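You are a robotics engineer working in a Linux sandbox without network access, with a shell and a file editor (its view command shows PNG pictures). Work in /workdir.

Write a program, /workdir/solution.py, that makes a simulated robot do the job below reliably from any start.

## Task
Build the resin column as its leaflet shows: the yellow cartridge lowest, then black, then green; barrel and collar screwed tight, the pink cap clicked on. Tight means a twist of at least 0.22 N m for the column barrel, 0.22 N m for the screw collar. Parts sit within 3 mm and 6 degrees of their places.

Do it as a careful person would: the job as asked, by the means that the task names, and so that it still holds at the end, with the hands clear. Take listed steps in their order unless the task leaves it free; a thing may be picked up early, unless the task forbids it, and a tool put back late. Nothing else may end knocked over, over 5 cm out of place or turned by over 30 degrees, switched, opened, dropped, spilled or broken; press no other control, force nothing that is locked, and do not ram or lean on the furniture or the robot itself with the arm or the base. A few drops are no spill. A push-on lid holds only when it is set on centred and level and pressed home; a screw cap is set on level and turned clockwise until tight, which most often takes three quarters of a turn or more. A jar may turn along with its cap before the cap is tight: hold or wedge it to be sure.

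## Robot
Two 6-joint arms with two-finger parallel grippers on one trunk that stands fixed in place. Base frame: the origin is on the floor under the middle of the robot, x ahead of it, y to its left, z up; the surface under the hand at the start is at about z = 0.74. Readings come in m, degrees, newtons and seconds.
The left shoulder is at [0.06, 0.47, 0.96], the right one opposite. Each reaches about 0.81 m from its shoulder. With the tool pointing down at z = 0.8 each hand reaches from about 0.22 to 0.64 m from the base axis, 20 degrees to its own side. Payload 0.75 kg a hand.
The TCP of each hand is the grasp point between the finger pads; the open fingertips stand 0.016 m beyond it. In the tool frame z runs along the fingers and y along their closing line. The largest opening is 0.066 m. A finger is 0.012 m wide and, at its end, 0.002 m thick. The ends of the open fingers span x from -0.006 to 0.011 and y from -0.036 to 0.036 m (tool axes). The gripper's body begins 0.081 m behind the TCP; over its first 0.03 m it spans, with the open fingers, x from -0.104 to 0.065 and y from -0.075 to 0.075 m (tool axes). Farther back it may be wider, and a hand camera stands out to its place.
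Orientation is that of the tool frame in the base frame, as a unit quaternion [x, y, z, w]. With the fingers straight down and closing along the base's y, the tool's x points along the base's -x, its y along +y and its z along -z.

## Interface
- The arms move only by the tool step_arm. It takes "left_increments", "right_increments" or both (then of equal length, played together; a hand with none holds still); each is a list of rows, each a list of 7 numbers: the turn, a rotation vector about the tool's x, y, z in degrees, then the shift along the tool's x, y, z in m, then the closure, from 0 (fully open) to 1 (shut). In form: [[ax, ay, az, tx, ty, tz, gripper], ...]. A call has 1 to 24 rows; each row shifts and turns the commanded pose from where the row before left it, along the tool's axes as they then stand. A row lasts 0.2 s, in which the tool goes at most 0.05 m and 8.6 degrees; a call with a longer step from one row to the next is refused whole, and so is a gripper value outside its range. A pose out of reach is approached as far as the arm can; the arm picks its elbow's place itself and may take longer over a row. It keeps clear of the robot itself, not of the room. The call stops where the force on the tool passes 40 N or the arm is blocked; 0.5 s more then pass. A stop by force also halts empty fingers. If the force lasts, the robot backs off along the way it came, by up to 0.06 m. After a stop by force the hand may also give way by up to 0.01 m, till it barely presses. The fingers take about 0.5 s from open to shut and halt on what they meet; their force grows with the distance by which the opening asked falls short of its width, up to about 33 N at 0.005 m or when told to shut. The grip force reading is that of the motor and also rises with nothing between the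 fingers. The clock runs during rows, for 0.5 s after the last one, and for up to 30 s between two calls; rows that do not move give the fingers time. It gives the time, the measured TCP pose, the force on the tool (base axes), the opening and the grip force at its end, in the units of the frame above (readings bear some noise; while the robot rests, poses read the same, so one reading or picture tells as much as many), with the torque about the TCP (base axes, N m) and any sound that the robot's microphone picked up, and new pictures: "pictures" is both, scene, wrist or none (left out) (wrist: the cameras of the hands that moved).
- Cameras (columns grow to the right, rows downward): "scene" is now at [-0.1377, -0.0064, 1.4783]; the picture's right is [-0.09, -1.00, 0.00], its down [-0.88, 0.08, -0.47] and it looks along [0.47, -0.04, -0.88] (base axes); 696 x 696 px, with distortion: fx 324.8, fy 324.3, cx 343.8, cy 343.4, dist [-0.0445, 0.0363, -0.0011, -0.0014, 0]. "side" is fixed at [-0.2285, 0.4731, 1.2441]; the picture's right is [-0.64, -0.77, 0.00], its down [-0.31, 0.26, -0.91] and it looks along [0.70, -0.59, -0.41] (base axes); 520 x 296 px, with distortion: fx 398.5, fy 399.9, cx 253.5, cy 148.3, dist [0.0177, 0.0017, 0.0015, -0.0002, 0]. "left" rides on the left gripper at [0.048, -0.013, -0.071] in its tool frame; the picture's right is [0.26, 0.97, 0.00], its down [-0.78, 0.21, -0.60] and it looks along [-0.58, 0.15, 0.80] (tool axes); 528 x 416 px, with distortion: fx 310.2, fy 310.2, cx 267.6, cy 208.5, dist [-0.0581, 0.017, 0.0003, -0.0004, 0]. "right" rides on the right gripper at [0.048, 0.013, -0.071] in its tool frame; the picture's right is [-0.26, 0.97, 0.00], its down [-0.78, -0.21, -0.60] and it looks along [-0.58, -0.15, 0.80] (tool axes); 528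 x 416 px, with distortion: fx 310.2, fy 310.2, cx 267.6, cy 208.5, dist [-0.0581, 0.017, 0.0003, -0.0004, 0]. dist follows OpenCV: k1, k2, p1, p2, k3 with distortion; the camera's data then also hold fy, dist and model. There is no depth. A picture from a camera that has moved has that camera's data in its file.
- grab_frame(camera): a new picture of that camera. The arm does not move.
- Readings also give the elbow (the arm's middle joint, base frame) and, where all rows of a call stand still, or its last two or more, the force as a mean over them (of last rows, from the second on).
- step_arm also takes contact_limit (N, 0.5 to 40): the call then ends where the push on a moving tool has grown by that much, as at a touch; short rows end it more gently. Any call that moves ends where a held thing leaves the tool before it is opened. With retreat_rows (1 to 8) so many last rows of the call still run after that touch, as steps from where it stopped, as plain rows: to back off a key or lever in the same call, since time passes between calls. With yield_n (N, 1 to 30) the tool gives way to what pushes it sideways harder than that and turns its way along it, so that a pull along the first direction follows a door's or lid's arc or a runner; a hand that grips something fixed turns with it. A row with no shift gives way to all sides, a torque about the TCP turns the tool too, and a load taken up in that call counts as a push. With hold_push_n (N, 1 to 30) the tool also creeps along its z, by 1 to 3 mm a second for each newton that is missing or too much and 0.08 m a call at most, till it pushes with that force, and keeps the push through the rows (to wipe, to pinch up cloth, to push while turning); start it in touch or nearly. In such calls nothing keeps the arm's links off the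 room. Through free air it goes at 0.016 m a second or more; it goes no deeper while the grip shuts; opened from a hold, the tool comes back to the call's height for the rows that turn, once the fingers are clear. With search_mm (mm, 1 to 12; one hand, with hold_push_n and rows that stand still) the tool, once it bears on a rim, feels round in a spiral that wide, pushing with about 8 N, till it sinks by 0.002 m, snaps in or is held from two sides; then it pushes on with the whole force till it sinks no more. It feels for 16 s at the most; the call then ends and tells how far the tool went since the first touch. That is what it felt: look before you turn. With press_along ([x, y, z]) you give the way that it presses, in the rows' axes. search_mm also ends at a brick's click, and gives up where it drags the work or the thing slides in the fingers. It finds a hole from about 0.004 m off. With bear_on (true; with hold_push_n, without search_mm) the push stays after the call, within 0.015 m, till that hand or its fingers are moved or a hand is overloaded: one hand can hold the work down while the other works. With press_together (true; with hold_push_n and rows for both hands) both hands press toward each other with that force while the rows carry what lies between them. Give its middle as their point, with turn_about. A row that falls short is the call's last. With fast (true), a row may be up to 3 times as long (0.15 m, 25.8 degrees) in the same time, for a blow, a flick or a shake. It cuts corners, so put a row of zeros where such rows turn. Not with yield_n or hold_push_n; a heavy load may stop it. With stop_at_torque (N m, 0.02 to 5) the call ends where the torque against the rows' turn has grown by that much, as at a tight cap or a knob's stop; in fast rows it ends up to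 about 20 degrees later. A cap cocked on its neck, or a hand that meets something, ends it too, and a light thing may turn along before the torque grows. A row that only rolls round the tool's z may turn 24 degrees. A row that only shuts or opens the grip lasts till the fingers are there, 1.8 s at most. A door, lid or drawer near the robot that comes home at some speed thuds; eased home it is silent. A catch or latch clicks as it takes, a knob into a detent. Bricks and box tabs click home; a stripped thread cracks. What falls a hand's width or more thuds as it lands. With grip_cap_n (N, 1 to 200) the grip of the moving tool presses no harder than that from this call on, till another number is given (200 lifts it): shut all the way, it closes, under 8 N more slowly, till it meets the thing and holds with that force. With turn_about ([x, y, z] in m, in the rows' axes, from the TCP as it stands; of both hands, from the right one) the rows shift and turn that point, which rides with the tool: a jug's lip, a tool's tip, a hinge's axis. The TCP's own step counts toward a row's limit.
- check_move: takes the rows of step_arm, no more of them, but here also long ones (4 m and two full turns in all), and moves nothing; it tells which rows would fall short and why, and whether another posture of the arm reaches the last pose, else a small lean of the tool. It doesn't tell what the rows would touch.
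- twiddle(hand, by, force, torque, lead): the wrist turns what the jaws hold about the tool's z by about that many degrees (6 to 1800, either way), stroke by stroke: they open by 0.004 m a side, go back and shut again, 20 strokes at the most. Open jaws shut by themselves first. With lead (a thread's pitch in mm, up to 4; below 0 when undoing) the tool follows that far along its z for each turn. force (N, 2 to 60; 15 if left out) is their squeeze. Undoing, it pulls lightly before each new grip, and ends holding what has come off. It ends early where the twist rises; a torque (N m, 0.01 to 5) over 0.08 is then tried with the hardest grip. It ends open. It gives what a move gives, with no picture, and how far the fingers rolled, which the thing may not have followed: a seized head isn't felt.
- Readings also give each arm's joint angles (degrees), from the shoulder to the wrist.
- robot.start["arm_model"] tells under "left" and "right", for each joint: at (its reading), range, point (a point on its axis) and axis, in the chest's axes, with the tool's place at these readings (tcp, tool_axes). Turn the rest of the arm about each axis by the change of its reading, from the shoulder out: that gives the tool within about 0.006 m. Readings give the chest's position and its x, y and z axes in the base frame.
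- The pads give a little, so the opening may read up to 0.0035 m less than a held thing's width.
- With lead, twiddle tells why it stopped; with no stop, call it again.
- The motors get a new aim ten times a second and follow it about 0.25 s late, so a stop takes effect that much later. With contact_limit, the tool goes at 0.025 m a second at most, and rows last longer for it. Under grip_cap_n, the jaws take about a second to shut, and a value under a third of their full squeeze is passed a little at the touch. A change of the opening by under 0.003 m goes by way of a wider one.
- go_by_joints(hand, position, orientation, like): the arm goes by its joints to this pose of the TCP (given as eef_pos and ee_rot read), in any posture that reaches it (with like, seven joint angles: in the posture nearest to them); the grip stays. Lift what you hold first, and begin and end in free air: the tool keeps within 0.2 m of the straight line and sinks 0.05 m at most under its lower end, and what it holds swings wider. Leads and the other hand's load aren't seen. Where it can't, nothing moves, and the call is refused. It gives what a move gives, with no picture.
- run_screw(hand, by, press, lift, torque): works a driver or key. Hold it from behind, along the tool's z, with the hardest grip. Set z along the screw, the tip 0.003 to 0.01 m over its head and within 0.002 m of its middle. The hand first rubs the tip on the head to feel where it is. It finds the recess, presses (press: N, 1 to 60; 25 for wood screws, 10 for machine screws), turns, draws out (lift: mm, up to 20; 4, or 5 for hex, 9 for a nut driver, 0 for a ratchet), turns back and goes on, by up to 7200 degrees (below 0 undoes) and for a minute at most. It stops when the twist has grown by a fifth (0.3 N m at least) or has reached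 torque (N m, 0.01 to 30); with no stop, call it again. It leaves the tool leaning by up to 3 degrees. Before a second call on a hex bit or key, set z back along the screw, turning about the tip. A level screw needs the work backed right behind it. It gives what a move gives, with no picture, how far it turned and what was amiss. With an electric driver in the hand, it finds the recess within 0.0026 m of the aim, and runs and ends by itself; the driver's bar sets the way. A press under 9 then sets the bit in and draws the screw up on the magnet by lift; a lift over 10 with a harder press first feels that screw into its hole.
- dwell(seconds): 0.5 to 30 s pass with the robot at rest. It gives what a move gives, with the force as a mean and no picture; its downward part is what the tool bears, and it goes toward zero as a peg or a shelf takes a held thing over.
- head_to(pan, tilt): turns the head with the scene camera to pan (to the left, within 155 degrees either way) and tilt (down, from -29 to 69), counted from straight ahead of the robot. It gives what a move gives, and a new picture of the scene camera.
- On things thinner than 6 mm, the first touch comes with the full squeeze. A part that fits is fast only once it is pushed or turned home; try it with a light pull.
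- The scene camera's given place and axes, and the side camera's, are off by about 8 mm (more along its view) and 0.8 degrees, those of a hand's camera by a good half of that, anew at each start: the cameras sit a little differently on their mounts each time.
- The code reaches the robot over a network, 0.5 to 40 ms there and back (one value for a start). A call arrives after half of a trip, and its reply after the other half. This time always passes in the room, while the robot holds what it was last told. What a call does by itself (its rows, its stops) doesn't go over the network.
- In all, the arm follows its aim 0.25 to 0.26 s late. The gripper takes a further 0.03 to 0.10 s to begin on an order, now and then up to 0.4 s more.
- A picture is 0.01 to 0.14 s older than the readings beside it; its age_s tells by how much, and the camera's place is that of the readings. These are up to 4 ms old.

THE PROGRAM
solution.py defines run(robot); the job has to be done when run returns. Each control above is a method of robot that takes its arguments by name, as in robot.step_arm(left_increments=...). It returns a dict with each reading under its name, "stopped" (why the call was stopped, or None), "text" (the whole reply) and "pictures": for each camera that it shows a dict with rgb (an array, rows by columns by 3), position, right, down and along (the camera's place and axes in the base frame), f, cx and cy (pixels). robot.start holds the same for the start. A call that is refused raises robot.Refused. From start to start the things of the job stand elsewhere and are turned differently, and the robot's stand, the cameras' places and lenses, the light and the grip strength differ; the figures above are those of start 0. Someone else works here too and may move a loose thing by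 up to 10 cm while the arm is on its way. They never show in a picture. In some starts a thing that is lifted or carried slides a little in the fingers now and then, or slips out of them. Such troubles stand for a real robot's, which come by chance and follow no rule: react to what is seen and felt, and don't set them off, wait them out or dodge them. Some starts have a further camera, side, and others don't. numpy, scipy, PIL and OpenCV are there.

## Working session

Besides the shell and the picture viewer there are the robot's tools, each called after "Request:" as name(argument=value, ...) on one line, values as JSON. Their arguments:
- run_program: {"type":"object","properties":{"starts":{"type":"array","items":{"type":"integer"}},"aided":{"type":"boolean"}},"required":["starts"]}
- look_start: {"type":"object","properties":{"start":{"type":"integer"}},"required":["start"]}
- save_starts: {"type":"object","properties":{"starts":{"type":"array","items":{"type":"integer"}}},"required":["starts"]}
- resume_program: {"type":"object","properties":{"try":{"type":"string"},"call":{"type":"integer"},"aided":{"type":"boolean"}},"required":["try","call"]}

Start 0 reads:
clock: 0.0
left_eef_pos: [0.3848, 0.1609, 0.9681]
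left_ee_rot: [0.002, 1.0, 0.006, -0.005]
left_force: [0.1, -1.0, 0.6]
left_wrist_torque: [0.0, -0.01, -0.01]
left_opening: 0.066
left_gripper_force: 0.1
left_joint angles: [43.6, 19.6, 0.0, 80.9, 0.0, 80.5, 43.4]
left_elbow: [0.1733, 0.3613, 1.2227]
right_eef_pos: [0.3135, -0.1617, 1.0872]
right_ee_rot: [-0.003, 1.0, -0.004, -0.006]
right_force: [-0.4, 0.7, -0.4]
right_wrist_torque: [0.01, 0.03, -0.02]
right_opening: 0.066
right_gripper_force: 0.0
right_joint angles: [50.4, 8.8, 0.0, 73.6, 0.3, 98.4, 50.1]
right_elbow: [0.1269, -0.3884, 1.2467]
chest position: [0.0, -0.0001, 0.9601]
chest axes: [[1.0, 0.0, 0.0], [0.0, 1.0, 0.0], [0.0, 0.0, 1.0]]
head pan, tilt: [-5.2, 61.8]
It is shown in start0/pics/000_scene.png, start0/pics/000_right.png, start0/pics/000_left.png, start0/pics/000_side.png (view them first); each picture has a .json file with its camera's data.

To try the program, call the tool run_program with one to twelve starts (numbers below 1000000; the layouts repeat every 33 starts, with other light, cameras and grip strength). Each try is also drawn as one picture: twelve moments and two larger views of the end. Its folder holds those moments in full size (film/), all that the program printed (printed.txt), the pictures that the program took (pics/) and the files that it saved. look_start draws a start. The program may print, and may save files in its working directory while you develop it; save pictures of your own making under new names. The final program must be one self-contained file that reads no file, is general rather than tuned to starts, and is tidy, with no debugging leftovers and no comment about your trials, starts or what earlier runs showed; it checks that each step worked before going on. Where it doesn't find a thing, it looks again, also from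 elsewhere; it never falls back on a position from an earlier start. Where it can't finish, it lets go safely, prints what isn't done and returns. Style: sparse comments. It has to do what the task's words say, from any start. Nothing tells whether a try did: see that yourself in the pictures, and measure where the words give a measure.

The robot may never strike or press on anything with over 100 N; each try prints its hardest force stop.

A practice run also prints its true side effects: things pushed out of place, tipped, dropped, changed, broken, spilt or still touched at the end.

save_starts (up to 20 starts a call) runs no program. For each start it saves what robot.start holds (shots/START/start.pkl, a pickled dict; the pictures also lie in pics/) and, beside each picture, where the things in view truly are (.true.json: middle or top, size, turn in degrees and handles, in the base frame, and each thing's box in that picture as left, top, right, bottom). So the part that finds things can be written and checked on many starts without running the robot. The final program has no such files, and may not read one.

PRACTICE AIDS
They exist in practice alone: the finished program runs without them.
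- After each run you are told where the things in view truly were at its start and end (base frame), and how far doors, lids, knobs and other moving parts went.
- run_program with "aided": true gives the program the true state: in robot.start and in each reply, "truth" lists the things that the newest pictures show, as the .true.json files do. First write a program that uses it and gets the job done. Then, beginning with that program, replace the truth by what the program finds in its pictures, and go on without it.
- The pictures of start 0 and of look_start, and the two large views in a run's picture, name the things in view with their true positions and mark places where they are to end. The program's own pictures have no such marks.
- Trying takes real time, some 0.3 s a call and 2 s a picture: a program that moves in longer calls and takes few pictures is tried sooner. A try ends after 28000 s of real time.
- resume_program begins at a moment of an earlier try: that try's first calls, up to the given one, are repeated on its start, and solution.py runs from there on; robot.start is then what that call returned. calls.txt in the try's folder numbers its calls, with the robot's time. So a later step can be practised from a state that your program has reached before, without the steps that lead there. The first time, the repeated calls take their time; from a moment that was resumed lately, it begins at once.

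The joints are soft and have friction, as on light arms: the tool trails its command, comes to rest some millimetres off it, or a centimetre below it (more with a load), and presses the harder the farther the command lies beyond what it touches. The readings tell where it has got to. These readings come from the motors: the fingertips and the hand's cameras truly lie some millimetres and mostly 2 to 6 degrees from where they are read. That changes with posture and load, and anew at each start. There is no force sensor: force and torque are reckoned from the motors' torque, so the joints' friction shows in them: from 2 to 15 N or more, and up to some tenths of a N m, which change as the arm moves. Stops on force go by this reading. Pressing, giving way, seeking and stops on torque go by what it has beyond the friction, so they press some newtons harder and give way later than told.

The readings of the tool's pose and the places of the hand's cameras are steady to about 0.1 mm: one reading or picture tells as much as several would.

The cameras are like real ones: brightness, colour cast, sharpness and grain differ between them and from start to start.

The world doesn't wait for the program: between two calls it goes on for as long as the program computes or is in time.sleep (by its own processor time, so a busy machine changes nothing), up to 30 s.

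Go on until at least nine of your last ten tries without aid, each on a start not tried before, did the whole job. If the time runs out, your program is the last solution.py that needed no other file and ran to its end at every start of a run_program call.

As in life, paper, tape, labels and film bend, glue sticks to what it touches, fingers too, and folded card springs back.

```bash
cd /workdir; ls -laR . | head -50; cat start0/pics/*.json; nproc; free -g; python3 -c "import cv2, scipy, numpy; print(cv2.__version__, scipy.__version__, numpy.__version__)"; pip list 2>/dev/null
```

```text
.:
total 16
drwxr-xr-x  4 agent agent 4096 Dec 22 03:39 .
drwxr-xr-x 22 root  root  4096 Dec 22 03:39 ..
drwxr-xr-x  2 agent agent 4096 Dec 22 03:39 pics
drwxr-xr-x  3 agent agent 4096 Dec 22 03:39 start0

./pics:
total 8
drwxr-xr-x 2 agent agent 4096 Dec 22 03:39 .
drwxr-xr-x 4 agent agent 4096 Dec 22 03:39 ..

./start0:
total 12
drwxr-xr-x 3 agent agent 4096 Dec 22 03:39 .
drwxr-xr-x 4 agent agent 4096 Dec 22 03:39 ..
drwxr-xr-x 2 agent agent 4096 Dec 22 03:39 pics

./start0/pics:
total 1392
drwxr-xr-x 2 agent agent   4096 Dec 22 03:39 .
drwxr-xr-x 3 agent agent   4096 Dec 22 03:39 ..
-rw-r--r-- 1 agent agent    275 Jan  1  1970 000_left.json
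-rw-r--r-- 1 agent agent 276646 Jan  1  1970 000_left.png
-rw-r--r-- 1 agent agent    278 Jan  1  1970 000_right.json
-rw-r--r-- 1 agent agent 289719 Jan  1  1970 000_right.png
-rw-r--r-- 1 agent agent    280 Jan  1  1970 000_scene.json
-rw-r--r-- 1 agent agent 585815 Jan  1  1970 000_scene.png
-rw-r--r-- 1 agent agent    278 Jan  1  1970 000_side.json
-rw-r--r-- 1 agent agent 241634 Jan  1  1970 000_side.png
{"position": [0.3375, 0.1471, 1.0394], "right": [-0.2538, 0.9672, 0.0149], "down": [0.7822, 0.1961, 0.5913], "along": [0.569, 0.1617, -0.8063], "f": 310.2, "cx": 267.6, "cy": 208.5, "fy": 310.2, "dist": [-0.0581, 0.017, 0.0003, -0.0004, 0], "model": "radial", "age_s": 0.031}{"position": [0.2665, -0.1475, 1.1594], "right": [0.2494, 0.9683, -0.0102], "down": [0.7836, -0.1956, 0.5896], "along": [0.569, -0.1549, -0.8076], "f": 310.2, "cx": 267.6, "cy": 208.5, "fy": 310.2, "dist": [-0.0581, 0.017, 0.0003, -0.0004, 0], "model": "radial", "age_s": 0.048}{"position": [-0.1377, -0.0064, 1.4783], "right": [-0.0914, -0.9958, 0.0], "down": [-0.8773, 0.0805, -0.4731], "along": [0.4711, -0.0433, -0.881], "f": 324.8, "cx": 343.8, "cy": 343.4, "fy": 324.3, "dist": [-0.0445, 0.0363, -0.0011, -0.0014, 0], "model": "radial", "age_s": 0.052}{"position": [-0.2285, 0.4731, 1.2441], "right": [-0.6431, -0.7658, 0.0], "down": [-0.3115, 0.2616, -0.9135], "along": [0.6995, -0.5875, -0.4068], "f": 398.5, "cx": 253.5, "cy": 148.3, "fy": 399.9, "dist": [0.0177, 0.0017, 0.0015, -0.0002, 0], "model": "radial", "age_s": 0.023}2
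               total        used        free      shared  buff/cache   available
Mem:               3           0           3           0           0           3
Swap:              0           0           0
4.12.0 1.16.1 2.3.5
```

View /workdir/start0/pics/000_scene.png

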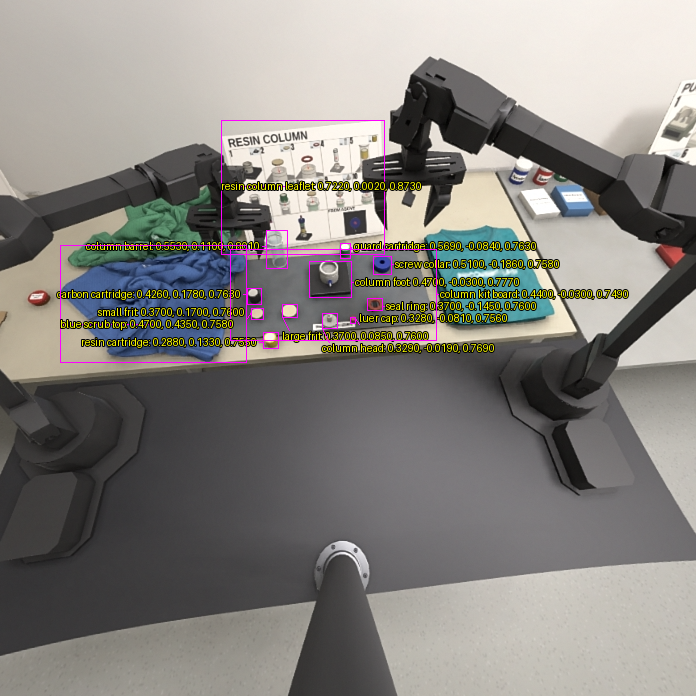

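View /workdir/start0/pics/000_right.png

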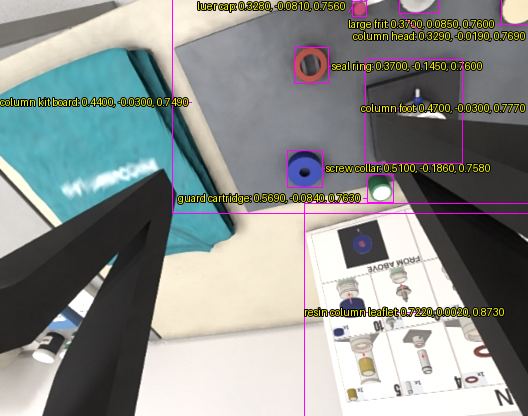

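View /workdir/start0/pics/000_left.png

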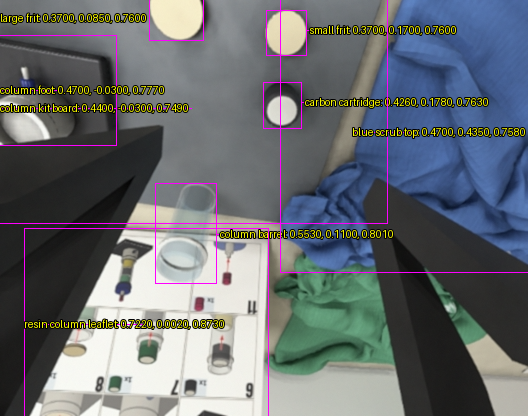

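View /workdir/start0/pics/000_side.png

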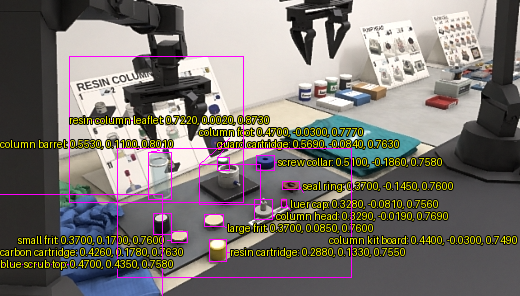

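Request:
save_starts(starts=[0,1,2,3,4,5,6,7,8,9,10,11,12,13,14,15,16,17,18,19])

```text
shots/0: start.pkl, pics/000_scene.true.json, pics/000_right.true.json, pics/000_left.true.json, pics/000_side.true.json
shots/1: start.pkl, pics/000_scene.true.json, pics/000_right.true.json, pics/000_left.true.json, pics/000_side.true.json
shots/2: start.pkl, pics/000_scene.true.json, pics/000_right.true.json, pics/000_left.true.json, pics/000_side.true.json
shots/3: start.pkl, pics/000_scene.true.json, pics/000_right.true.json, pics/000_left.true.json, pics/000_side.true.json
shots/4: start.pkl, pics/000_scene.true.json, pics/000_right.true.json, pics/000_left.true.json, pics/000_side.true.json
shots/5: start.pkl, pics/000_scene.true.json, pics/000_right.true.json, pics/000_left.true.json, pics/000_side.true.json
shots/6: start.pkl, pics/000_scene.true.json, pics/000_right.true.json, pics/000_left.true.json, pics/000_side.true.json
shots/7: start.pkl, pics/000_scene.true.json, pics/000_right.true.json, pics/000_left.true.json, pics/000_side.true.json
shots/8: start.pkl, pics/000_scene.true.json, pics/000_right.true.json, pics/000_left.true.json, pics/000_side.true.json
shots/9: start.pkl, pics/000_scene.true.json, pics/000_right.true.json, pics/000_left.true.json, pics/000_side.true.json
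shots/10: start.pkl, pics/000_scene.true.json, pics/000_right.true.json, pics/000_left.true.json, pics/000_side.true.json
shots/11: start.pkl, pics/000_scene.true.json, pics/000_right.true.json, pics/000_left.true.json, pics/000_side.true.json
shots/12: start.pkl, pics/000_scene.true.json, pics/000_right.true.json, pics/000_left.true.json, pics/000_side.true.json
shots/13: start.pkl, pics/000_scene.true.json, pics/000_right.true.json, pics/000_left.true.json, pics/000_side.true.json
shots/14: start.pkl, pics/000_scene.true.json, pics/000_right.true.json, pics/000_left.true.json, pics/000_side.true.json
shots/15: start.pkl, pics/000_scene.true.json, pics/000_right.true.json, pics/000_left.true.json, pics/000_side.true.json
shots/16: start.pkl, pics/000_scene.true.json, pics/000_right.true.json, pics/000_left.true.json, pics/000_side.true.json
shots/17: start.pkl, pics/000_scene.true.json, pics/000_right.true.json, pics/000_left.true.json, pics/000_side.true.json
shots/18: start.pkl, pics/000_scene.true.json, pics/000_right.true.json, pics/000_left.true.json, pics/000_side.true.json
shots/19: start.pkl, pics/000_scene.true.json, pics/000_right.true.json, pics/000_left.true.json, pics/000_side.true.json
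```

```bash
cd /workdir; ls -R shots | head -40; cat shots/0/pics/*scene.true.json
```

```text
shots:
0
1
10
11
12
13
14
15
16
17
18
19
2
3
4
5
6
7
8
9

shots/0:
pics
start.pkl

shots/0/pics:
000_left.json
000_left.png
000_left.true.json
000_right.json
000_right.png
000_right.true.json
000_scene.json
000_scene.png
000_scene.true.json
000_side.json
000_side.png
000_side.true.json

{"time_s": 0.0, "things": [{"name": "large frit", "centre": [0.37, 0.085, 0.76], "size": [0.04, 0.04, 0.004], "yaw": -90.0, "tilt": 0, "foot_top_z": [0.758, 0.762], "box": [282, 304, 297, 317]}, {"name": "seal ring", "centre": [0.37, -0.145, 0.76], "size": [0.04, 0.04, 0.003], "yaw": -90.0, "tilt": 0, "foot_top_z": [0.758, 0.761], "box": [367, 298, 382, 310]}, {"name": "resin cartridge", "centre": [0.288, 0.133, 0.755], "size": [0.032, 0.032, 0.03], "yaw": -116.0, "tilt": 0, "foot_top_z": [0.74, 0.77], "box": [263, 332, 278, 348]}, {"name": "carbon cartridge", "centre": [0.426, 0.178, 0.763], "size": [0.032, 0.032, 0.03], "yaw": -95.0, "tilt": 0, "foot_top_z": [0.748, 0.778], "box": [247, 288, 261, 304]}, {"name": "guard cartridge", "centre": [0.569, -0.084, 0.763], "size": [0.032, 0.032, 0.03], "yaw": -95.0, "tilt": 0, "foot_top_z": [0.748, 0.778], "box": [340, 243, 350, 258]}, {"name": "small frit", "centre": [0.37, 0.17, 0.76], "size": [0.032, 0.032, 0.004], "yaw": -90.0, "tilt": 0, "foot_top_z": [0.758, 0.762], "box": [251, 308, 263, 319]}, {"name": "column head", "centre": [0.329, -0.019, 0.769], "size": [0.04, 0.04, 0.042], "yaw": 37.0, "tilt": 0, "foot_top_z": [0.748, 0.79], "box": [322, 313, 337, 328]}, {"name": "column barrel", "centre": [0.553, 0.11, 0.801], "size": [0.046, 0.046, 0.106], "yaw": 95.0, "tilt": 0, "foot_top_z": [0.748, 0.854], "box": [266, 230, 287, 268]}, {"name": "screw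 collar", "centre": [0.51, -0.186, 0.758], "size": [0.051, 0.051, 0.02], "yaw": -84.0, "tilt": 0, "foot_top_z": [0.748, 0.768], "box": [373, 256, 391, 274]}, {"name": "luer cap", "centre": [0.328, -0.081, 0.756], "size": [0.013, 0.013, 0.016], "yaw": -19.0, "tilt": 0, "foot_top_z": [0.748, 0.764], "box": [350, 317, 355, 323]}, {"name": "column foot", "centre": [0.47, -0.03, 0.777], "size": [0.11, 0.11, 0.058], "yaw": -90.0, "tilt": 0, "foot_top_z": [0.748, 0.806], "box": [309, 261, 351, 297]}, {"name": "column kit board", "centre": [0.44, -0.03, 0.749], "size": [0.54, 0.27, 0.018], "yaw": -90.0, "tilt": 0, "foot_top_z": [0.74, 0.758], "box": [230, 249, 436, 340]}, {"name": "blue scrub top", "centre": [0.47, 0.435, 0.758], "corners": [[0.25, 0.275, 0.766], [0.591, 0.216, 0.749], [0.587, 0.658, 0.748], [0.503, 0.721, 0.75]], "top_z": 0.818, "box": [60, 245, 246, 362]}, {"name": "resin column leaflet", "centre": [0.722, 0.002, 0.873], "size": [0.42, 0.193, 0.265], "yaw": -84.0, "tilt": 0, "foot_top_z": [0.74, 1.005], "box": [221, 120, 384, 254]}]}
```

```bash
cd /workdir; cat > summ.py <<'E'
import json,pickle,sys
for s in range(33):
    try: t=json.load(open(f'shots/{s}/pics/000_scene.true.json'))
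    except: continue
    st=pickle.load(open(f'shots/{s}/start.pkl','rb'))
    print('==',s, st['left_eef_pos'],st['right_eef_pos'], list(st['pictures']), st.get('head pan, tilt'))
    for th in t['things']:
        print('   %-22s'%th['name'],th['centre'],th.get('size'),th.get('yaw'),th.get('foot_top_z'))
E
python3 summ.py | head -130; python3 -c "
import pickle
st=pickle.load(open('shots/0/start.pkl','rb'))
for k,v in st.items():
    if k!='pictures': print(k,repr(v))
print({k:(v if k!='rgb' else v.shape) for k,v in st['pictures']['scene'].items()})
"
```

```text
== 0 [0.3848, 0.1609, 0.9681] [0.3135, -0.1617, 1.0872] ['scene', 'right', 'left', 'side'] [-5.2, 61.8]
   large frit             [0.37, 0.085, 0.76] [0.04, 0.04, 0.004] -90.0 [0.758, 0.762]
   seal ring              [0.37, -0.145, 0.76] [0.04, 0.04, 0.003] -90.0 [0.758, 0.761]
   resin cartridge        [0.288, 0.133, 0.755] [0.032, 0.032, 0.03] -116.0 [0.74, 0.77]
   carbon cartridge       [0.426, 0.178, 0.763] [0.032, 0.032, 0.03] -95.0 [0.748, 0.778]
   guard cartridge        [0.569, -0.084, 0.763] [0.032, 0.032, 0.03] -95.0 [0.748, 0.778]
   small frit             [0.37, 0.17, 0.76] [0.032, 0.032, 0.004] -90.0 [0.758, 0.762]
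   column head            [0.329, -0.019, 0.769] [0.04, 0.04, 0.042] 37.0 [0.748, 0.79]
   column barrel          [0.553, 0.11, 0.801] [0.046, 0.046, 0.106] 95.0 [0.748, 0.854]
   screw collar           [0.51, -0.186, 0.758] [0.051, 0.051, 0.02] -84.0 [0.748, 0.768]
   luer cap               [0.328, -0.081, 0.756] [0.013, 0.013, 0.016] -19.0 [0.748, 0.764]
   column foot            [0.47, -0.03, 0.777] [0.11, 0.11, 0.058] -90.0 [0.748, 0.806]
   column kit board       [0.44, -0.03, 0.749] [0.54, 0.27, 0.018] -90.0 [0.74, 0.758]
   blue scrub top         [0.47, 0.435, 0.758] None None None
   resin column leaflet   [0.722, 0.002, 0.873] [0.42, 0.193, 0.265] -84.0 [0.74, 1.005]
== 1 [0.3149, 0.1608, 1.0442] [0.315, -0.16, 1.0754] ['scene', 'right', 'left', 'side'] [-5.2, 51.7]
   large frit             [0.37, 0.135, 0.761] [0.04, 0.04, 0.004] -90.0 [0.759, 0.763]
   seal ring              [0.37, -0.095, 0.76] [0.04, 0.04, 0.003] -90.0 [0.758, 0.761]
   resin cartridge        [0.365, 0.004, 0.764] [0.032, 0.032, 0.03] 154.0 [0.749, 0.779]
   carbon cartridge       [0.318, 0.199, 0.764] [0.032, 0.032, 0.03] -129.0 [0.749, 0.779]
   guard cartridge        [0.29, -0.138, 0.759] [0.032, 0.032, 0.03] 25.0 [0.738, 0.78]
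   small frit             [0.37, 0.22, 0.761] [0.032, 0.032, 0.004] -90.0 [0.759, 0.763]
   column head            [0.44, 0.22, 0.77] [0.04, 0.04, 0.042] -90.0 [0.749, 0.791]
   column barrel          [0.528, 0.18, 0.802] [0.046, 0.046, 0.106] -134.0 [0.749, 0.855]
   screw collar           [0.506, -0.166, 0.758] [0.051, 0.051, 0.02] 71.0 [0.748, 0.768]
   luer cap               [0.508, -0.088, 0.756] [0.013, 0.013, 0.016] 75.0 [0.748, 0.764]
   column foot            [0.47, 0.02, 0.778] [0.11, 0.11, 0.058] -90.0 [0.748, 0.807]
   column kit board       [0.44, 0.02, 0.75] [0.54, 0.27, 0.018] -90.0 [0.74, 0.759]
   folded scrub top       [0.459, -0.424, 0.769] [0.286, 0.372, 0.02] -89.0 [0.76, 0.779]
   folded scrub top       [0.476, -0.419, 0.749] [0.286, 0.372, 0.02] -91.0 [0.736, 0.762]
== 2 [0.4049, 0.3492, 1.0351] [0.3497, -0.0413, 0.9669] ['scene', 'right', 'left', 'side'] [6.0, 59.2]
   large frit             [0.37, 0.285, 0.76] [0.04, 0.04, 0.004] -90.0 [0.758, 0.763]
   seal ring              [0.37, 0.055, 0.76] [0.04, 0.04, 0.003] -90.0 [0.758, 0.761]
   resin cartridge        [0.346, 0.125, 0.763] [0.032, 0.032, 0.03] -118.0 [0.748, 0.778]
   carbon cartridge       [0.274, 0.062, 0.755] [0.032, 0.032, 0.03] 121.0 [0.74, 0.77]
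   guard cartridge        [0.369, 0.184, 0.763] [0.032, 0.032, 0.03] -137.0 [0.748, 0.778]
   small frit             [0.37, 0.37, 0.761] [0.032, 0.032, 0.004] -90.0 [0.759, 0.763]
   column head            [0.537, 0.268, 0.769] [0.04, 0.04, 0.042] -116.0 [0.748, 0.79]
   column barrel          [0.545, 0.341, 0.802] [0.046, 0.046, 0.106] 127.0 [0.749, 0.855]
   screw collar           [0.53, -0.009, 0.758] [0.051, 0.051, 0.02] 152.0 [0.748, 0.768]
   luer cap               [0.46, -0.005, 0.756] [0.013, 0.013, 0.016] -56.0 [0.748, 0.764]
   column foot            [0.47, 0.17, 0.777] [0.11, 0.11, 0.058] -90.0 [0.748, 0.806]
   column kit board       [0.44, 0.17, 0.749] [0.54, 0.27, 0.018] -90.0 [0.74, 0.759]
   folded scrub top       [0.459, -0.274, 0.769] [0.286, 0.372, 0.02] -89.0 [0.76, 0.779]
   folded scrub top       [0.476, -0.269, 0.749] [0.286, 0.372, 0.02] -91.0 [0.736, 0.762]
   blue scrub top         [0.47, 0.635, 0.758] None None None
   resin column leaflet   [0.736, 0.144, 0.873] [0.42, 0.193, 0.265] -87.0 [0.74, 1.005]
== 3 [0.3708, 0.3569, 1.0456] [0.352, -0.0213, 1.0037] ['scene', 'right', 'left', 'side'] [18.3, 52.5]
   large frit             [0.42, 0.235, 0.76] [0.04, 0.04, 0.004] -90.0 [0.758, 0.763]
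   seal ring              [0.42, 0.005, 0.76] [0.04, 0.04, 0.003] -90.0 [0.758, 0.761]
   resin cartridge        [0.372, 0.162, 0.763] [0.032, 0.032, 0.03] -178.0 [0.748, 0.778]
   carbon cartridge       [0.596, 0.257, 0.764] [0.032, 0.032, 0.03] -11.0 [0.748, 0.779]
   guard cartridge        [0.383, -0.111, 0.763] [0.032, 0.032, 0.03] -121.0 [0.748, 0.778]
   small frit             [0.42, 0.319, 0.761] [0.032, 0.032, 0.004] -90.0 [0.759, 0.763]
   column head            [0.579, 0.322, 0.77] [0.04, 0.04, 0.042] -45.0 [0.749, 0.791]
   column barrel          [0.517, 0.24, 0.801] [0.046, 0.046, 0.106] -177.0 [0.748, 0.855]
   screw collar           [0.329, 0.08, 0.75] [0.051, 0.051, 0.02] 174.0 [0.74, 0.76]
   luer cap               [0.462, 0.218, 0.756] [0.013, 0.013, 0.016] -109.0 [0.748, 0.764]
   column foot            [0.52, 0.12, 0.777] [0.11, 0.11, 0.058] -90.0 [0.748, 0.806]
   column kit board       [0.49, 0.12, 0.749] [0.54, 0.27, 0.018] -90.0 [0.74, 0.759]
   blue scrub top         [0.52, 0.585, 0.758] None None None
   folded scrub top       [0.509, -0.324, 0.769] [0.286, 0.372, 0.02] -89.0 [0.76, 0.779]
   folded scrub top       [0.526, -0.319, 0.749] [0.286, 0.372, 0.02] -91.0 [0.736, 0.762]
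== 4 [0.3385, 0.0997, 1.0455] [0.3566, -0.2761, 1.0042] ['scene', 'right', 'left', 'side'] [2.0, 60.4]
   large frit             [0.37, 0.085, 0.76] [0.04, 0.04, 0.004] -90.0 [0.758, 0.762]
   seal ring              [0.37, -0.145, 0.76] [0.04, 0.04, 0.003] -90.0 [0.758, 0.761]
   resin cartridge        [0.292, -0.139, 0.759] [0.032, 0.032, 0.03] -163.0 [0.738, 0.78]
   carbon cartridge       [0.272, 0.054, 0.756] [0.032, 0.032, 0.03] 91.0 [0.734, 0.778]
   guard cartridge        [0.546, -0.124, 0.763] [0.032, 0.032, 0.03] -118.0 [0.748, 0.778]
   small frit             [0.37, 0.169, 0.761] [0.032, 0.032, 0.004] -90.0 [0.759, 0.763]
   column head            [0.375, 0.006, 0.769] [0.04, 0.04, 0.042] 91.0 [0.748, 0.79]
   column barrel          [0.562, 0.091, 0.801] [0.046, 0.046, 0.106] 90.0 [0.748, 0.855]
   screw collar           [0.353, -0.217, 0.758] [0.051, 0.051, 0.02] 52.0 [0.748, 0.768]
   luer cap               [0.286, -0.214, 0.748] [0.013, 0.013, 0.016] 25.0 [0.74, 0.756]
   folded scrub top       [0.459, -0.474, 0.769] [0.286, 0.372, 0.02] -89.0 [0.76, 0.779]
   folded scrub top       [0.476, -0.469, 0.749] [0.286, 0.372, 0.02] -91.0 [0.736, 0.762]
   column foot            [0.47, -0.03, 0.777] [0.11, 0.11, 0.058] -90.0 [0.748, 0.806]
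   column kit board       [0.44, -0.03, 0.749] [0.54, 0.27, 0.018] -90.0 [0.74, 0.759]
   resin column leaflet   [0.708, -0.025, 0.873] [0.42, 0.193, 0.265] -91.0 [0.74, 1.005]
== 5 [0.4102, 0.3156, 1.0638] [0.3492, -0.0445, 1.0034] ['scene', 'right', 'left', 'side'] [5.8, 53.9]
   large frit             [0.37, 0.235, 0.761] [0.04, 0.04, 0.004] -90.0 [0.759, 0.763]
   seal ring              [0.37, 0.005, 0.76] [0.04, 0.04, 0.003] -90.0 [0.758, 0.761]
   resin cartridge        [0.274, -0.061, 0.755] [0.032, 0.032, 0.03] 137.0 [0.74, 0.77]
   carbon cartridge       [0.283, 0.1, 0.755] [0.032, 0.032, 0.03] -142.0 [0.74, 0.77]
   guard cartridge        [0.511, 0.222, 0.764] [0.032, 0.032, 0.03] 167.0 [0.749, 0.779]
   small frit             [0.37, 0.32, 0.761] [0.032, 0.032, 0.004] -90.0 [0.759, 0.763]
   column head            [0.437, 0.252, 0.77] [0.04, 0.04, 0.042] -114.0 [0.749, 0.791]
   column barrel          [0.52, 0.32, 0.802] [0.046, 0.046, 0.106] -90.0 [0.749, 0.855]
   screw collar           [0.365, -0.099, 0.758] [0.051, 0.051, 0.02] -123.0 [0.748, 0.768]
   luer cap               [0.447, 0.196, 0.757] [0.013, 0.013, 0.016] -170.0 [0.749, 0.765]
   column foot            [0.47, 0.12, 0.778] [0.11, 0.11, 0.058] -90.0 [0.748, 0.807]
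   column kit board       [0.44, 0.12, 0.75] [0.54, 0.27, 0.018] -90.0 [0.74, 0.759]
   folded scrub top       [0.459, -0.324, 0.769] [0.286, 0.372, 0.02] -89.0 [0.76, 0.779]
   folded scrub top       [0.476, -0.319, 0.749] [0.286, 0.372, 0.02] -91.0 [0.736, 0.762]
   blue scrub top         [0.47, 0.585, 0.758] None None None
   resin column leaflet   [0.732, 0.096, 0.873] [0.42, 0.193, 0.265] -90.0 [0.74, 1.005]
== 6 [0.2686, 0.1068, 1.078] [0.3721, -0.1872, 1.0135] ['scene', 'right', 'left', 'side'] [7.3, 61.2]
   large frit             [0.42, 0.135, 0.761] [0.04, 0.04, 0.004] -90.0 [0.759, 0.763]
   seal ring              [0.42, -0.095, 0.76] [0.04, 0.04, 0.003] -90.0 [0.758, 0.761]
   resin cartridge        [0.318, 0.039, 0.755] [0.032, 0.032, 0.03] -88.0 [0.74, 0.77]
   carbon cartridge       [0.325, 0.11, 0.755] [0.032, 0.032, 0.03] -68.0 [0.74, 0.77]
   guard cartridge        [0.592, -0.064, 0.763] [0.032, 0.032, 0.03] -91.0 [0.748, 0.778]
   small frit             [0.42, 0.22, 0.761] [0.032, 0.032, 0.004] -90.0 [0.759, 0.763]
   column head            [0.391, 0.015, 0.77] [0.04, 0.04, 0.042] -126.0 [0.749, 0.791]
   column barrel          [0.527, 0.202, 0.802] [0.046, 0.046, 0.106] 178.0 [0.749, 0.855]
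   screw collar           [0.519, -0.194, 0.758] [0.051, 0.051, 0.02] -111.0 [0.748, 0.768]
   luer cap               [0.344, -0.132, 0.748] [0.013, 0.013, 0.016] 23.0 [0.74, 0.756]
   column foot            [0.52, 0.02, 0.778] [0.11, 0.11, 0.058] -90.0 [0.748, 0.807]
   column kit board       [0.49, 0.02, 0.75] [0.54, 0.27, 0.018] -90.0 [0.74, 0.759]
   folded scrub top       [0.509, -0.424, 0.769] [0.286, 0.372, 0.02] -89.0 [0.76, 0.779]
   folded scrub top       [0.526, -0.419, 0.749] [0.286, 0.372, 0.02] -91.0 [0.736, 0.762]
== 7 [0.3071, 0.1756, 1.0926] [0.2732, -0.091, 1.0772] ['scene', 'right', 'left', 'side'] [17.8, 57.4]
   large frit             [0.37, 0.185, 0.761] [0.04, 0.04, 0.004] -90.0 [0.759, 0.763]
   seal ring              [0.37, -0.045, 0.76] [0.04, 0.04, 0.003] -90.0 [0.758, 0.761]
   resin cartridge        [0.393, -0.102, 0.763] [0.032, 0.032, 0.03] -96.0 [0.748, 0.778]
   carbon cartridge       [0.288, 0.149, 0.755] [0.032, 0.032, 0.03] -177.0 [0.74, 0.77]
   guard cartridge        [0.286, 0.07, 0.755] [0.032, 0.032, 0.03] -43.0 [0.74, 0.77]
   small frit             [0.37, 0.27, 0.761] [0.032, 0.032, 0.004] -90.0 [0.759, 0.763]
   column head            [0.287, 0.207, 0.761] [0.04, 0.04, 0.042] 116.0 [0.74, 0.782]
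   column barrel          [0.445, 0.229, 0.802] [0.046, 0.046, 0.106] -180.0 [0.749, 0.855]
   screw collar           [0.301, -0.127, 0.757] [0.051, 0.051, 0.02] -130.0 [0.737, 0.778]
   luer cap               [0.553, 0.111, 0.757] [0.013, 0.013, 0.016] 29.0 [0.749, 0.765]
   column foot            [0.47, 0.07, 0.778] [0.11, 0.11, 0.058] -90.0 [0.748, 0.807]
   column kit board       [0.44, 0.07, 0.75] [0.54, 0.27, 0.018] -90.0 [0.74, 0.759]
== 8 [0.3095, 0.1712, 1.0695] [0.2824, -0.0586, 1.056] ['scene', 'right', 'left', 'side'] [9.7, 50.8]
   large frit             [0.37, 0.185, 0.761] [0.04, 0.04, 0.004] -90.0 [0.759, 0.763]
   seal ring              [0.37, -0.045, 0.76] [0.04, 0.04, 0.003] -90.0 [0.758, 0.761]
   resin cartridge        [0.289, -0.006, 0.759] [0.032, 0.032, 0.03] -105.0 [0.738, 0.779]
   carbon cartridge       [0.527, 0.161, 0.764] [0.032, 0.032, 0.03] 149.0 [0.748, 0.779]
   guard cartridge        [0.39, -0.116, 0.763] [0.032, 0.032, 0.03] -46.0 [0.748, 0.778]
stopped None
text 'clock: 0.0\nleft_eef_pos: [0.3848, 0.1609, 0.9681]\nleft_ee_rot: [0.002, 1.0, 0.006, -0.005]\nleft_force: [0.1, -1.0, 0.6]\nleft_wrist_torque: [0.0, -0.01, -0.01]\nleft_opening: 0.066\nleft_gripper_force: 0.1\nleft_joint angles: [43.6, 19.6, 0.0, 80.9, 0.0, 80.5, 43.4]\nleft_elbow: [0.1733, 0.3613, 1.2227]\nright_eef_pos: [0.3135, -0.1617, 1.0872]\nright_ee_rot: [-0.003, 1.0, -0.004, -0.006]\nright_force: [-0.4, 0.7, -0.4]\nright_wrist_torque: [0.01, 0.03, -0.02]\nright_opening: 0.066\nright_gripper_force: 0.0\nright_joint angles: [50.4, 8.8, 0.0, 73.6, 0.3, 98.4, 50.1]\nright_elbow: [0.1269, -0.3884, 1.2467]\nchest position: [0.0, -0.0001, 0.9601]\nchest axes: [[1.0, 0.0, 0.0], [0.0, 1.0, 0.0], [0.0, 0.0, 1.0]]\nhead pan, tilt: [-5.2, 61.8]'
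clock 0.0
left_eef_pos [0.3848, 0.1609, 0.9681]
left_ee_rot [0.002, 1.0, 0.006, -0.005]
left_force [0.1, -1.0, 0.6]
left_wrist_torque [0.0, -0.01, -0.01]
left_opening 0.066
left_gripper_force 0.1
left_joint angles [43.6, 19.6, 0.0, 80.9, 0.0, 80.5, 43.4]
left_elbow [0.1733, 0.3613, 1.2227]
right_eef_pos [0.3135, -0.1617, 1.0872]
right_ee_rot [-0.003, 1.0, -0.004, -0.006]
right_force [-0.4, 0.7, -0.4]
right_wrist_torque [0.01, 0.03, -0.02]
right_opening 0.066
right_gripper_force 0.0
right_joint angles [50.4, 8.8, 0.0, 73.6, 0.3, 98.4, 50.1]
right_elbow [0.1269, -0.3884, 1.2467]
chest position [0.0, -0.0001, 0.9601]
chest axes [[1.0, 0.0, 0.0], [0.0, 1.0, 0.0], [0.0, 0.0, 1.0]]
head pan, tilt [-5.2, 61.8]
arm_model {'left': {'at': [43.6, 19.62, 0.0, 80.89, -0.04, 80.46, 43.38], 'range': [[-175.0, 175.0], [-104.0, 70.0], [0.0, 0.0], [2.0, 178.0], [-175.0, 175.0], [-105.0, 126.0], [-175.0, 175.0]], 'point': [[0.06, 0.47, -0.048], [0.06, 0.47, 0.0], [0.06, 0.47, 0.0], [0.1736, 0.3619, 0.2626], [0.316, 0.2262, 0.2261], [0.3872, 0.1584, 0.2079], [0.3859, 0.1597, 0.1032]], 'axis': [[0.0, 0.0, -1.0], [0.6896, 0.7241, 0.0], [0.0, 0.0, 0.0], [0.6896, 0.7241, 0.0], [-0.712, 0.6781, 0.1823], [0.6897, 0.7241, 0.0007], [0.0117, -0.0121, 0.9999]], 'slides': [False, False, False, False, False, False, False], 'tcp': [0.3849, 0.1609, 0.0082], 'tool_axes': [[-0.9999, 0.0031, 0.0109], [0.0032, 0.9999, 0.0121], [-0.0109, 0.0121, -0.9999]]}, 'right': {'at': [50.44, 8.79, 0.0, 73.61, 0.26, 98.4, 50.09], 'range': [[-175.0, 175.0], [-104.0, 70.0], [0.0, 0.0], [2.0, 178.0], [-175.0, 175.0], [-105.0, 126.0], [-175.0, 175.0]], 'point': [[0.06, -0.47, -0.048], [0.06, -0.47, 0.0], [0.06, -0.47, 0.0], [0.1267, -0.3893, 0.2874], [0.2529, -0.2364, 0.3138], [0.3161, -0.16, 0.327], [0.3148, -0.1609, 0.2223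]], 'axis': [[0.0, 0.0, 1.0], [-0.771, 0.6369, 0.0], [0.0, 0.0, 0.0], [-0.771, 0.6369, 0.0], [0.6313, 0.7642, 0.1322], [-0.7713, 0.6364, 0.0044], [-0.0123, -0.008, -0.9999]], 'slides': [False, False, False, False, False, False, False], 'tcp': [0.3137, -0.1616, 0.1273], 'tool_axes': [[-0.9999, -0.0059, 0.0115], [-0.006, 1.0, -0.0079], [-0.0115, -0.0079, -0.9999]]}}
{'position': array([-0.1377, -0.0064,  1.4783]), 'right': array([-0.0914, -0.9958,  0.    ]), 'down': array([-0.8773,  0.0805, -0.4731]), 'along': array([ 0.4711, -0.0433, -0.881 ]), 'f': 324.8, 'cx': 343.8, 'cy': 343.4, 'fy': 324.3, 'dist': array([-0.0445,  0.0363, -0.0011, -0.0014,  0.    ]), 'model': 'radial', 'age_s': 0.052, 'rgb': (696, 696, 3)}Traceback (most recent call last):
  File "/workdir/summ.py", line 8, in <module>
    print('   %-22s'%th['name'],th['centre'],th.get('size'),th.get('yaw'),th.get('foot_top_z'))
    ~~~~~^^^^^^^^^^^^^^^^^^^^^^^^^^^^^^^^^^^^^^^^^^^^^^^^^^^^^^^^^^^^^^^^^^^^^^^^^^^^^^^^^^^^^^
BrokenPipeError: [Errno 32] Broken pipe
```

Request:
save_starts(starts=[20,21,22,23,24,25,26,27,28,29,30,31,32])

```text
shots/20: start.pkl, pics/000_scene.true.json, pics/000_right.true.json, pics/000_left.true.json, pics/000_side.true.json
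shots/21: start.pkl, pics/000_scene.true.json, pics/000_right.true.json, pics/000_left.true.json, pics/000_side.true.json
shots/22: start.pkl, pics/000_scene.true.json, pics/000_right.true.json, pics/000_left.true.json, pics/000_side.true.json
shots/23: start.pkl, pics/000_scene.true.json, pics/000_right.true.json, pics/000_left.true.json, pics/000_side.true.json
shots/24: start.pkl, pics/000_scene.true.json, pics/000_right.true.json, pics/000_left.true.json, pics/000_side.true.json
shots/25: start.pkl, pics/000_scene.true.json, pics/000_right.true.json, pics/000_left.true.json, pics/000_side.true.json
shots/26: start.pkl, pics/000_scene.true.json, pics/000_right.true.json, pics/000_left.true.json, pics/000_side.true.json
shots/27: start.pkl, pics/000_scene.true.json, pics/000_right.true.json, pics/000_left.true.json, pics/000_side.true.json
shots/28: start.pkl, pics/000_scene.true.json, pics/000_right.true.json, pics/000_left.true.json, pics/000_side.true.json
shots/29: start.pkl, pics/000_scene.true.json, pics/000_right.true.json, pics/000_left.true.json, pics/000_side.true.json
shots/30: start.pkl, pics/000_scene.true.json, pics/000_right.true.json, pics/000_left.true.json, pics/000_side.true.json
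shots/31: start.pkl, pics/000_scene.true.json, pics/000_right.true.json, pics/000_left.true.json, pics/000_side.true.json
shots/32: start.pkl, pics/000_scene.true.json, pics/000_right.true.json, pics/000_left.true.json, pics/000_side.true.json
```

```bash
cd /workdir; cat > summ.py <<'E'
import json,pickle,sys
import numpy as np
names=['resin cartridge','carbon cartridge','guard cartridge','column head','column barrel','screw collar','luer cap']
for s in range(33):
    T={}
    for c in ['scene','side','left','right']:
        try: t=json.load(open(f'shots/{s}/pics/000_{c}.true.json'))
        except: continue
        for th in t['things']: T[th['name']]=th
    f=np.array(T['column foot']['centre'])
    out='%2d foot %.3f %.3f y%d|'%(s,f[0],f[1],T['column foot']['yaw'])
    for n in names:
        if n not in T: out+=' %s ----'%n.split()[0][:3]; continue
        c=np.array(T[n]['centre'])
        out+=' %s %4d %4d %3d t%d|'%(n.split()[-1 if 'column' in n else 0][:3],(c[0]-f[0])*1000,(c[1]-f[1])*1000,T[n]['foot_top_z'][1]*1000,T[n]['tilt'])
    print(out, [k for k in T if k not in names+['large frit','small frit','seal ring','column foot','column kit board','resin column leaflet','folded scrub top','blue scrub top']])
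E
python3 summ.py; python3 -c "
from PIL import Image
im=Image.open('shots/0/pics/000_scene.png').crop((200,100,460,360)).resize((1040,1040),Image.LANCZOS); im.save('/tmp/a.png')"
```

```text
 0 foot 0.470 -0.030 y-90| res -182  163 770 t0| car  -43  208 778 t0| gua   98  -54 778 t0| hea -140   11 790 t0| bar   83  140 854 t0| scr   40 -156 768 t0| lue -141  -51 764 t0| []
 1 foot 0.470 0.020 y-90| res -104  -16 779 t0| car -151  179 779 t0| gua -180 -158 780 t19| hea  -29  200 791 t0| bar   58  160 855 t0| scr   36 -186 768 t0| lue   38 -108 764 t0| []
 2 foot 0.470 0.170 y-90| res -124  -45 778 t0| car -195 -108 770 t0| gua -100   13 778 t0| hea   67   98 790 t0| bar   75  171 855 t0| scr   60 -179 768 t0| lue   -9 -175 764 t0| []
 3 foot 0.520 0.120 y-90| res -148   42 778 t0| car   75  137 779 t0| gua -137 -230 778 t0| hea   58  202 791 t0| bar   -3  120 855 t0| scr -191  -39 760 t0| lue  -57   98 764 t0| []
 4 foot 0.470 -0.030 y-90| res -178 -109 780 t21| car -197   83 778 t90| gua   76  -94 778 t0| hea  -94   36 790 t0| bar   92  121 855 t0| scr -117 -187 768 t0| lue -184 -184 756 t0| []
 5 foot 0.470 0.120 y-90| res -195 -181 770 t0| car -187  -19 770 t0| gua   41  102 779 t0| hea  -32  132 791 t0| bar   50  200 855 t0| scr -104 -219 768 t0| lue  -22   76 765 t0| []
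 6 foot 0.520 0.020 y-90| res -202   19 770 t0| car -195   90 770 t0| gua   71  -84 778 t0| hea -129   -5 791 t0| bar    7  182 855 t0| scr   -1 -214 768 t0| lue -176 -152 756 t0| []
 7 foot 0.470 0.070 y-90| res  -76 -172 778 t0| car -182   78 770 t0| gua -184    0 770 t0| hea -183  136 782 t0| bar  -24  159 855 t0| scr -168 -197 778 t18| lue   83   40 765 t0| []
 8 foot 0.470 0.070 y-90| res -181  -76 779 t18| car   57   91 779 t0| gua  -79 -186 778 t0| hea    2  180 791 t0| bar   72  196 855 t0| scr   50 -200 768 t0| lue -119   -1 764 t0| []
 9 foot 0.470 0.120 y-90| res -156  -66 778 t0| car -155  186 779 t0| gua  -36  185 779 t0| hea   62  133 791 t0| bar   -5  121 855 t0| scr -145 -216 768 t0| lue   -6 -197 764 t0| []
10 foot 0.470 0.120 y-90| res  -32 -123 778 t0| car -138  -54 778 t0| gua   94 -103 778 t0| hea  -29  200 791 t0| bar -163   15 854 t0| scr   50 -200 768 t0| lue  111 -146 756 t0| []
11 foot 0.520 0.020 y-90| res -153  -60 778 t0| car   65  114 779 t0| gua -153 -208 778 t0| hea   40 -103 790 t0| bar  -21   99 855 t0| scr  -55 -225 768 t0| lue -177   38 756 t90| []
12 foot 0.470 0.120 y-90| res   44 -193 778 t0| car   89    3 778 t0| gua   37   88 779 t0| hea -179  185 796 t26| bar   73  141 855 t0| scr -155   28 768 t0| lue   10 -125 764 t0| []
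13 foot 0.470 0.070 y-90| res -106   39 778 t0| car  -32 -170 778 t0| gua   40 -106 778 t0| hea -126  -44 790 t0| bar   42  117 854 t0| scr   51 -218 768 t0| lue -186 -224 754 t90| []
14 foot 0.470 -0.030 y-90| res -142 -210 778 t0| car   78  112 779 t0| gua   14 -174 778 t0| hea   -7  150 791 t0| bar -155  -12 855 t0| scr   80 -113 768 t0| lue  -55 -160 764 t0| []
15 foot 0.520 0.020 y-90| res -154   23 778 t0| car  -39  201 779 t0| gua -158 -218 778 t0| hea   79   97 790 t0| bar   49  200 855 t0| scr  -23 -190 768 t0| lue  -82   22 764 t0| []
16 foot 0.470 -0.030 y-90| res   82 -104 778 t0| car  -23 -102 778 t0| gua -181  -36 779 t18| hea   42  111 790 t0| bar   83  188 854 t0| scr  -80 -223 768 t0| lue -187 -147 756 t0| []
17 foot 0.470 0.170 y-90| res -132  -30 778 t0| car -189  100 778 t90| gua   18 -104 778 t0| hea   34  182 791 t0| bar   66   99 855 t0| scr -119 -217 768 t0| lue   78 -102 764 t0| []
18 foot 0.520 0.120 y-90| res -162 -160 778 t0| car -196   51 770 t0| gua -133   35 778 t0| hea -180  152 793 t22| bar   59  149 854 t0| scr   -4 -202 768 t0| lue  -30  -76 764 t0| []
19 foot 0.470 -0.030 y-90| res -143 -177 778 t0| car   35  133 778 t0| gua -141   12 778 t0| hea -181   74 794 t20| bar   50  200 854 t0| scr   61 -117 768 t0| lue   73 -198 764 t0| []
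20 foot 0.470 -0.030 y-90| res   41 -138 778 t0| car   37  127 779 t0| gua -133  -43 778 t0| hea -182  164 782 t0| bar -135   44 854 t0| scr  -54 -198 768 t0| lue  127   22 754 t90| []
21 foot 0.520 -0.030 y-90| res   -4 -161 778 t0| car -184   52 770 t0| gua -107   -1 778 t0| hea  -30  100 790 t0| bar   54  164 854 t0| scr   50  -97 768 t0| lue -155  -78 764 t0| []
22 foot 0.470 0.070 y-90| res -158 -116 778 t0| car -109   -1 778 t0| gua -196 -233 774 t90| hea  -99   52 790 t0| bar   66  101 855 t0| scr  -41 -220 768 t0| lue -150   35 764 t0| []
23 foot 0.520 0.120 y-90| res  -93  -28 778 t0| car -195  100 774 t90| gua   94  112 778 t0| hea -178  188 797 t30| bar   81 -108 854 t0| scr    1 -158 768 t0| lue  -54 -164 764 t0| []
24 foot 0.470 -0.030 y-90| res -178  -18 781 t22| car   69  117 778 t0| gua   68 -191 778 t0| hea  -18   98 790 t0| bar   50  200 855 t0| scr -101  -47 768 t0| lue   -1 -171 764 t0| []
25 foot 0.520 0.070 y-90| res   65 -180 778 t0| car -204   81 770 t0| gua -182 -130 770 t0| hea -149  172 791 t0| bar   54  166 855 t0| scr -181  -15 772 t12| lue -107 -243 764 t0| []
26 foot 0.570 0.020 y-90| res  -52 -198 778 t0| car   13   92 779 t0| gua -117 -215 778 t0| hea  -29  200 791 t0| bar   80  143 855 t0| scr   69 -149 768 t0| lue  -79   67 765 t0| []
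27 foot 0.470 -0.030 y-90| res -183  -40 778 t17| car    2 -207 778 t0| gua -186 -225 770 t0| hea -148  188 790 t0| bar -139   46 854 t0| scr   78 -176 768 t0| lue   26 -135 764 t0| []
28 foot 0.520 0.020 y-90| res -130   48 778 t0| car -115  -63 778 t0| gua -199  -74 770 t0| hea -178  188 799 t47| bar   70  113 854 t0| scr   11 -199 768 t0| lue  118 -170 754 t90| []
29 foot 0.520 0.120 y-90| res  -49 -203 778 t0| car -156   44 778 t0| gua -195 -208 770 t0| hea -141  -47 790 t0| bar -196  199 846 t0| scr   36 -167 768 t0| lue   12 -103 764 t0| []
30 foot 0.470 0.170 y-90| res  -29 -100 778 t0| car -118 -202 778 t0| gua -193  -37 774 t90| hea -179   16 796 t25| bar  -10  145 855 t0| scr   67 -138 768 t0| lue -186 -121 756 t0| []
31 foot 0.520 -0.030 y-90| res -189   80 770 t0| car -182    4 770 t0| gua -163  154 779 t0| hea -113   17 791 t0| bar   41 -120 854 t0| scr   62  133 769 t0| lue  -60 -176 764 t0| []
32 foot 0.520 -0.030 y-90| res   10 -122 778 t0| car   17  129 779 t0| gua -159 -105 778 t0| hea -107   50 790 t0| bar   80  134 855 t0| scr   79 -208 768 t0| lue   22 -241 764 t0| []
```

View /tmp/a.png

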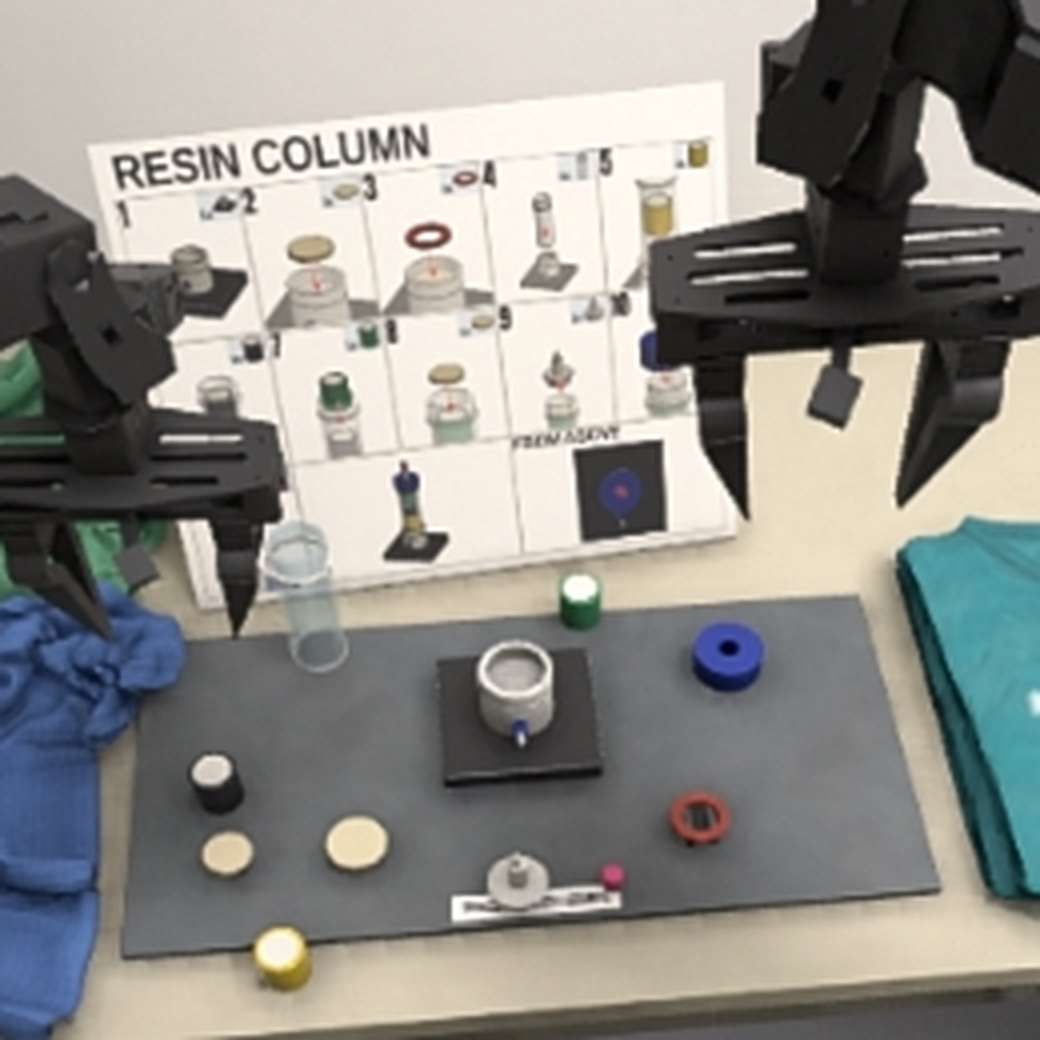

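```bash
cd /workdir; cat > solution.py <<'E'
import numpy as np
from scipy.spatial.transform import Rotation as Rot
def pose(r,h): return np.array(r[h+'_eef_pos']), Rot.from_quat(r[h+'_ee_rot'])
def rows_to(p0,R0,p1,R1,g,step=0.03,ang=7):
    d=p1-p0; rv=(R0.inv()*R1).as_rotvec()
    n=int(max(1,np.ceil(np.linalg.norm(d)/step),np.ceil(np.degrees(np.linalg.norm(rv))/ang)))
    rows=[];R=R0
    for i in range(n):
        rows.append(list(np.degrees(rv/n))+list(R.inv().apply(d/n))+[g]); R=R*Rot.from_rotvec(rv/n)
    return rows
def run(robot):
    r=robot.start
    print(r.get('truth'))
    D=Rot.from_quat([0,1,0,0])
    cmd={h:pose(r,h) for h in('left','right')}
    def go(h,p,R,g=0,pics='wrist'):
        nonlocal r
        rows=rows_to(*cmd[h],np.array(p),R,g)
        for i in range(0,len(rows),24):
            r=robot.step_arm(**{h+'_increments':rows[i:i+24]},pictures=pics if i+24>=len(rows) else 'none')
        cmd[h]=(np.array(p),R)
        q,Q=pose(r,h)
        print(h,p,'err',np.round((q-p)*1000,1),np.round(np.degrees((Q*R.inv()).as_rotvec()),2),r['stopped'])
    go('right',[0.3,-0.3,1.05],D)
    print(r['text'])
    for y in (0.1,0.0,-0.09):
      for z,x in((1.0,0.6),(0.92,0.56)):
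        go('left',[x,y,z],Rot.from_euler('y',-10,degrees=True)*D,1)
    print(r['text'])
    print(r.get('truth'))
    go('left',[0.45,0.0,0.9],D,0,'both')
    go('left',[0.45,-0.03,0.86],D,0)
    go('left',[0.33,-0.03,0.83],D,0)
    go('left',[0.37,0.085,0.80],D,0)
    go('left',[0.37,0.085,0.92],D,0)
    go('left',[0.53,0.11,0.92],D,0)
    go('left',[0.4,0.25,1.0],D,0)
    go('right',[0.36,-0.145,0.81],D,0)
    go('right',[0.5,-0.186,0.81],D,0,'both')
E
```

```text
(no output)
```

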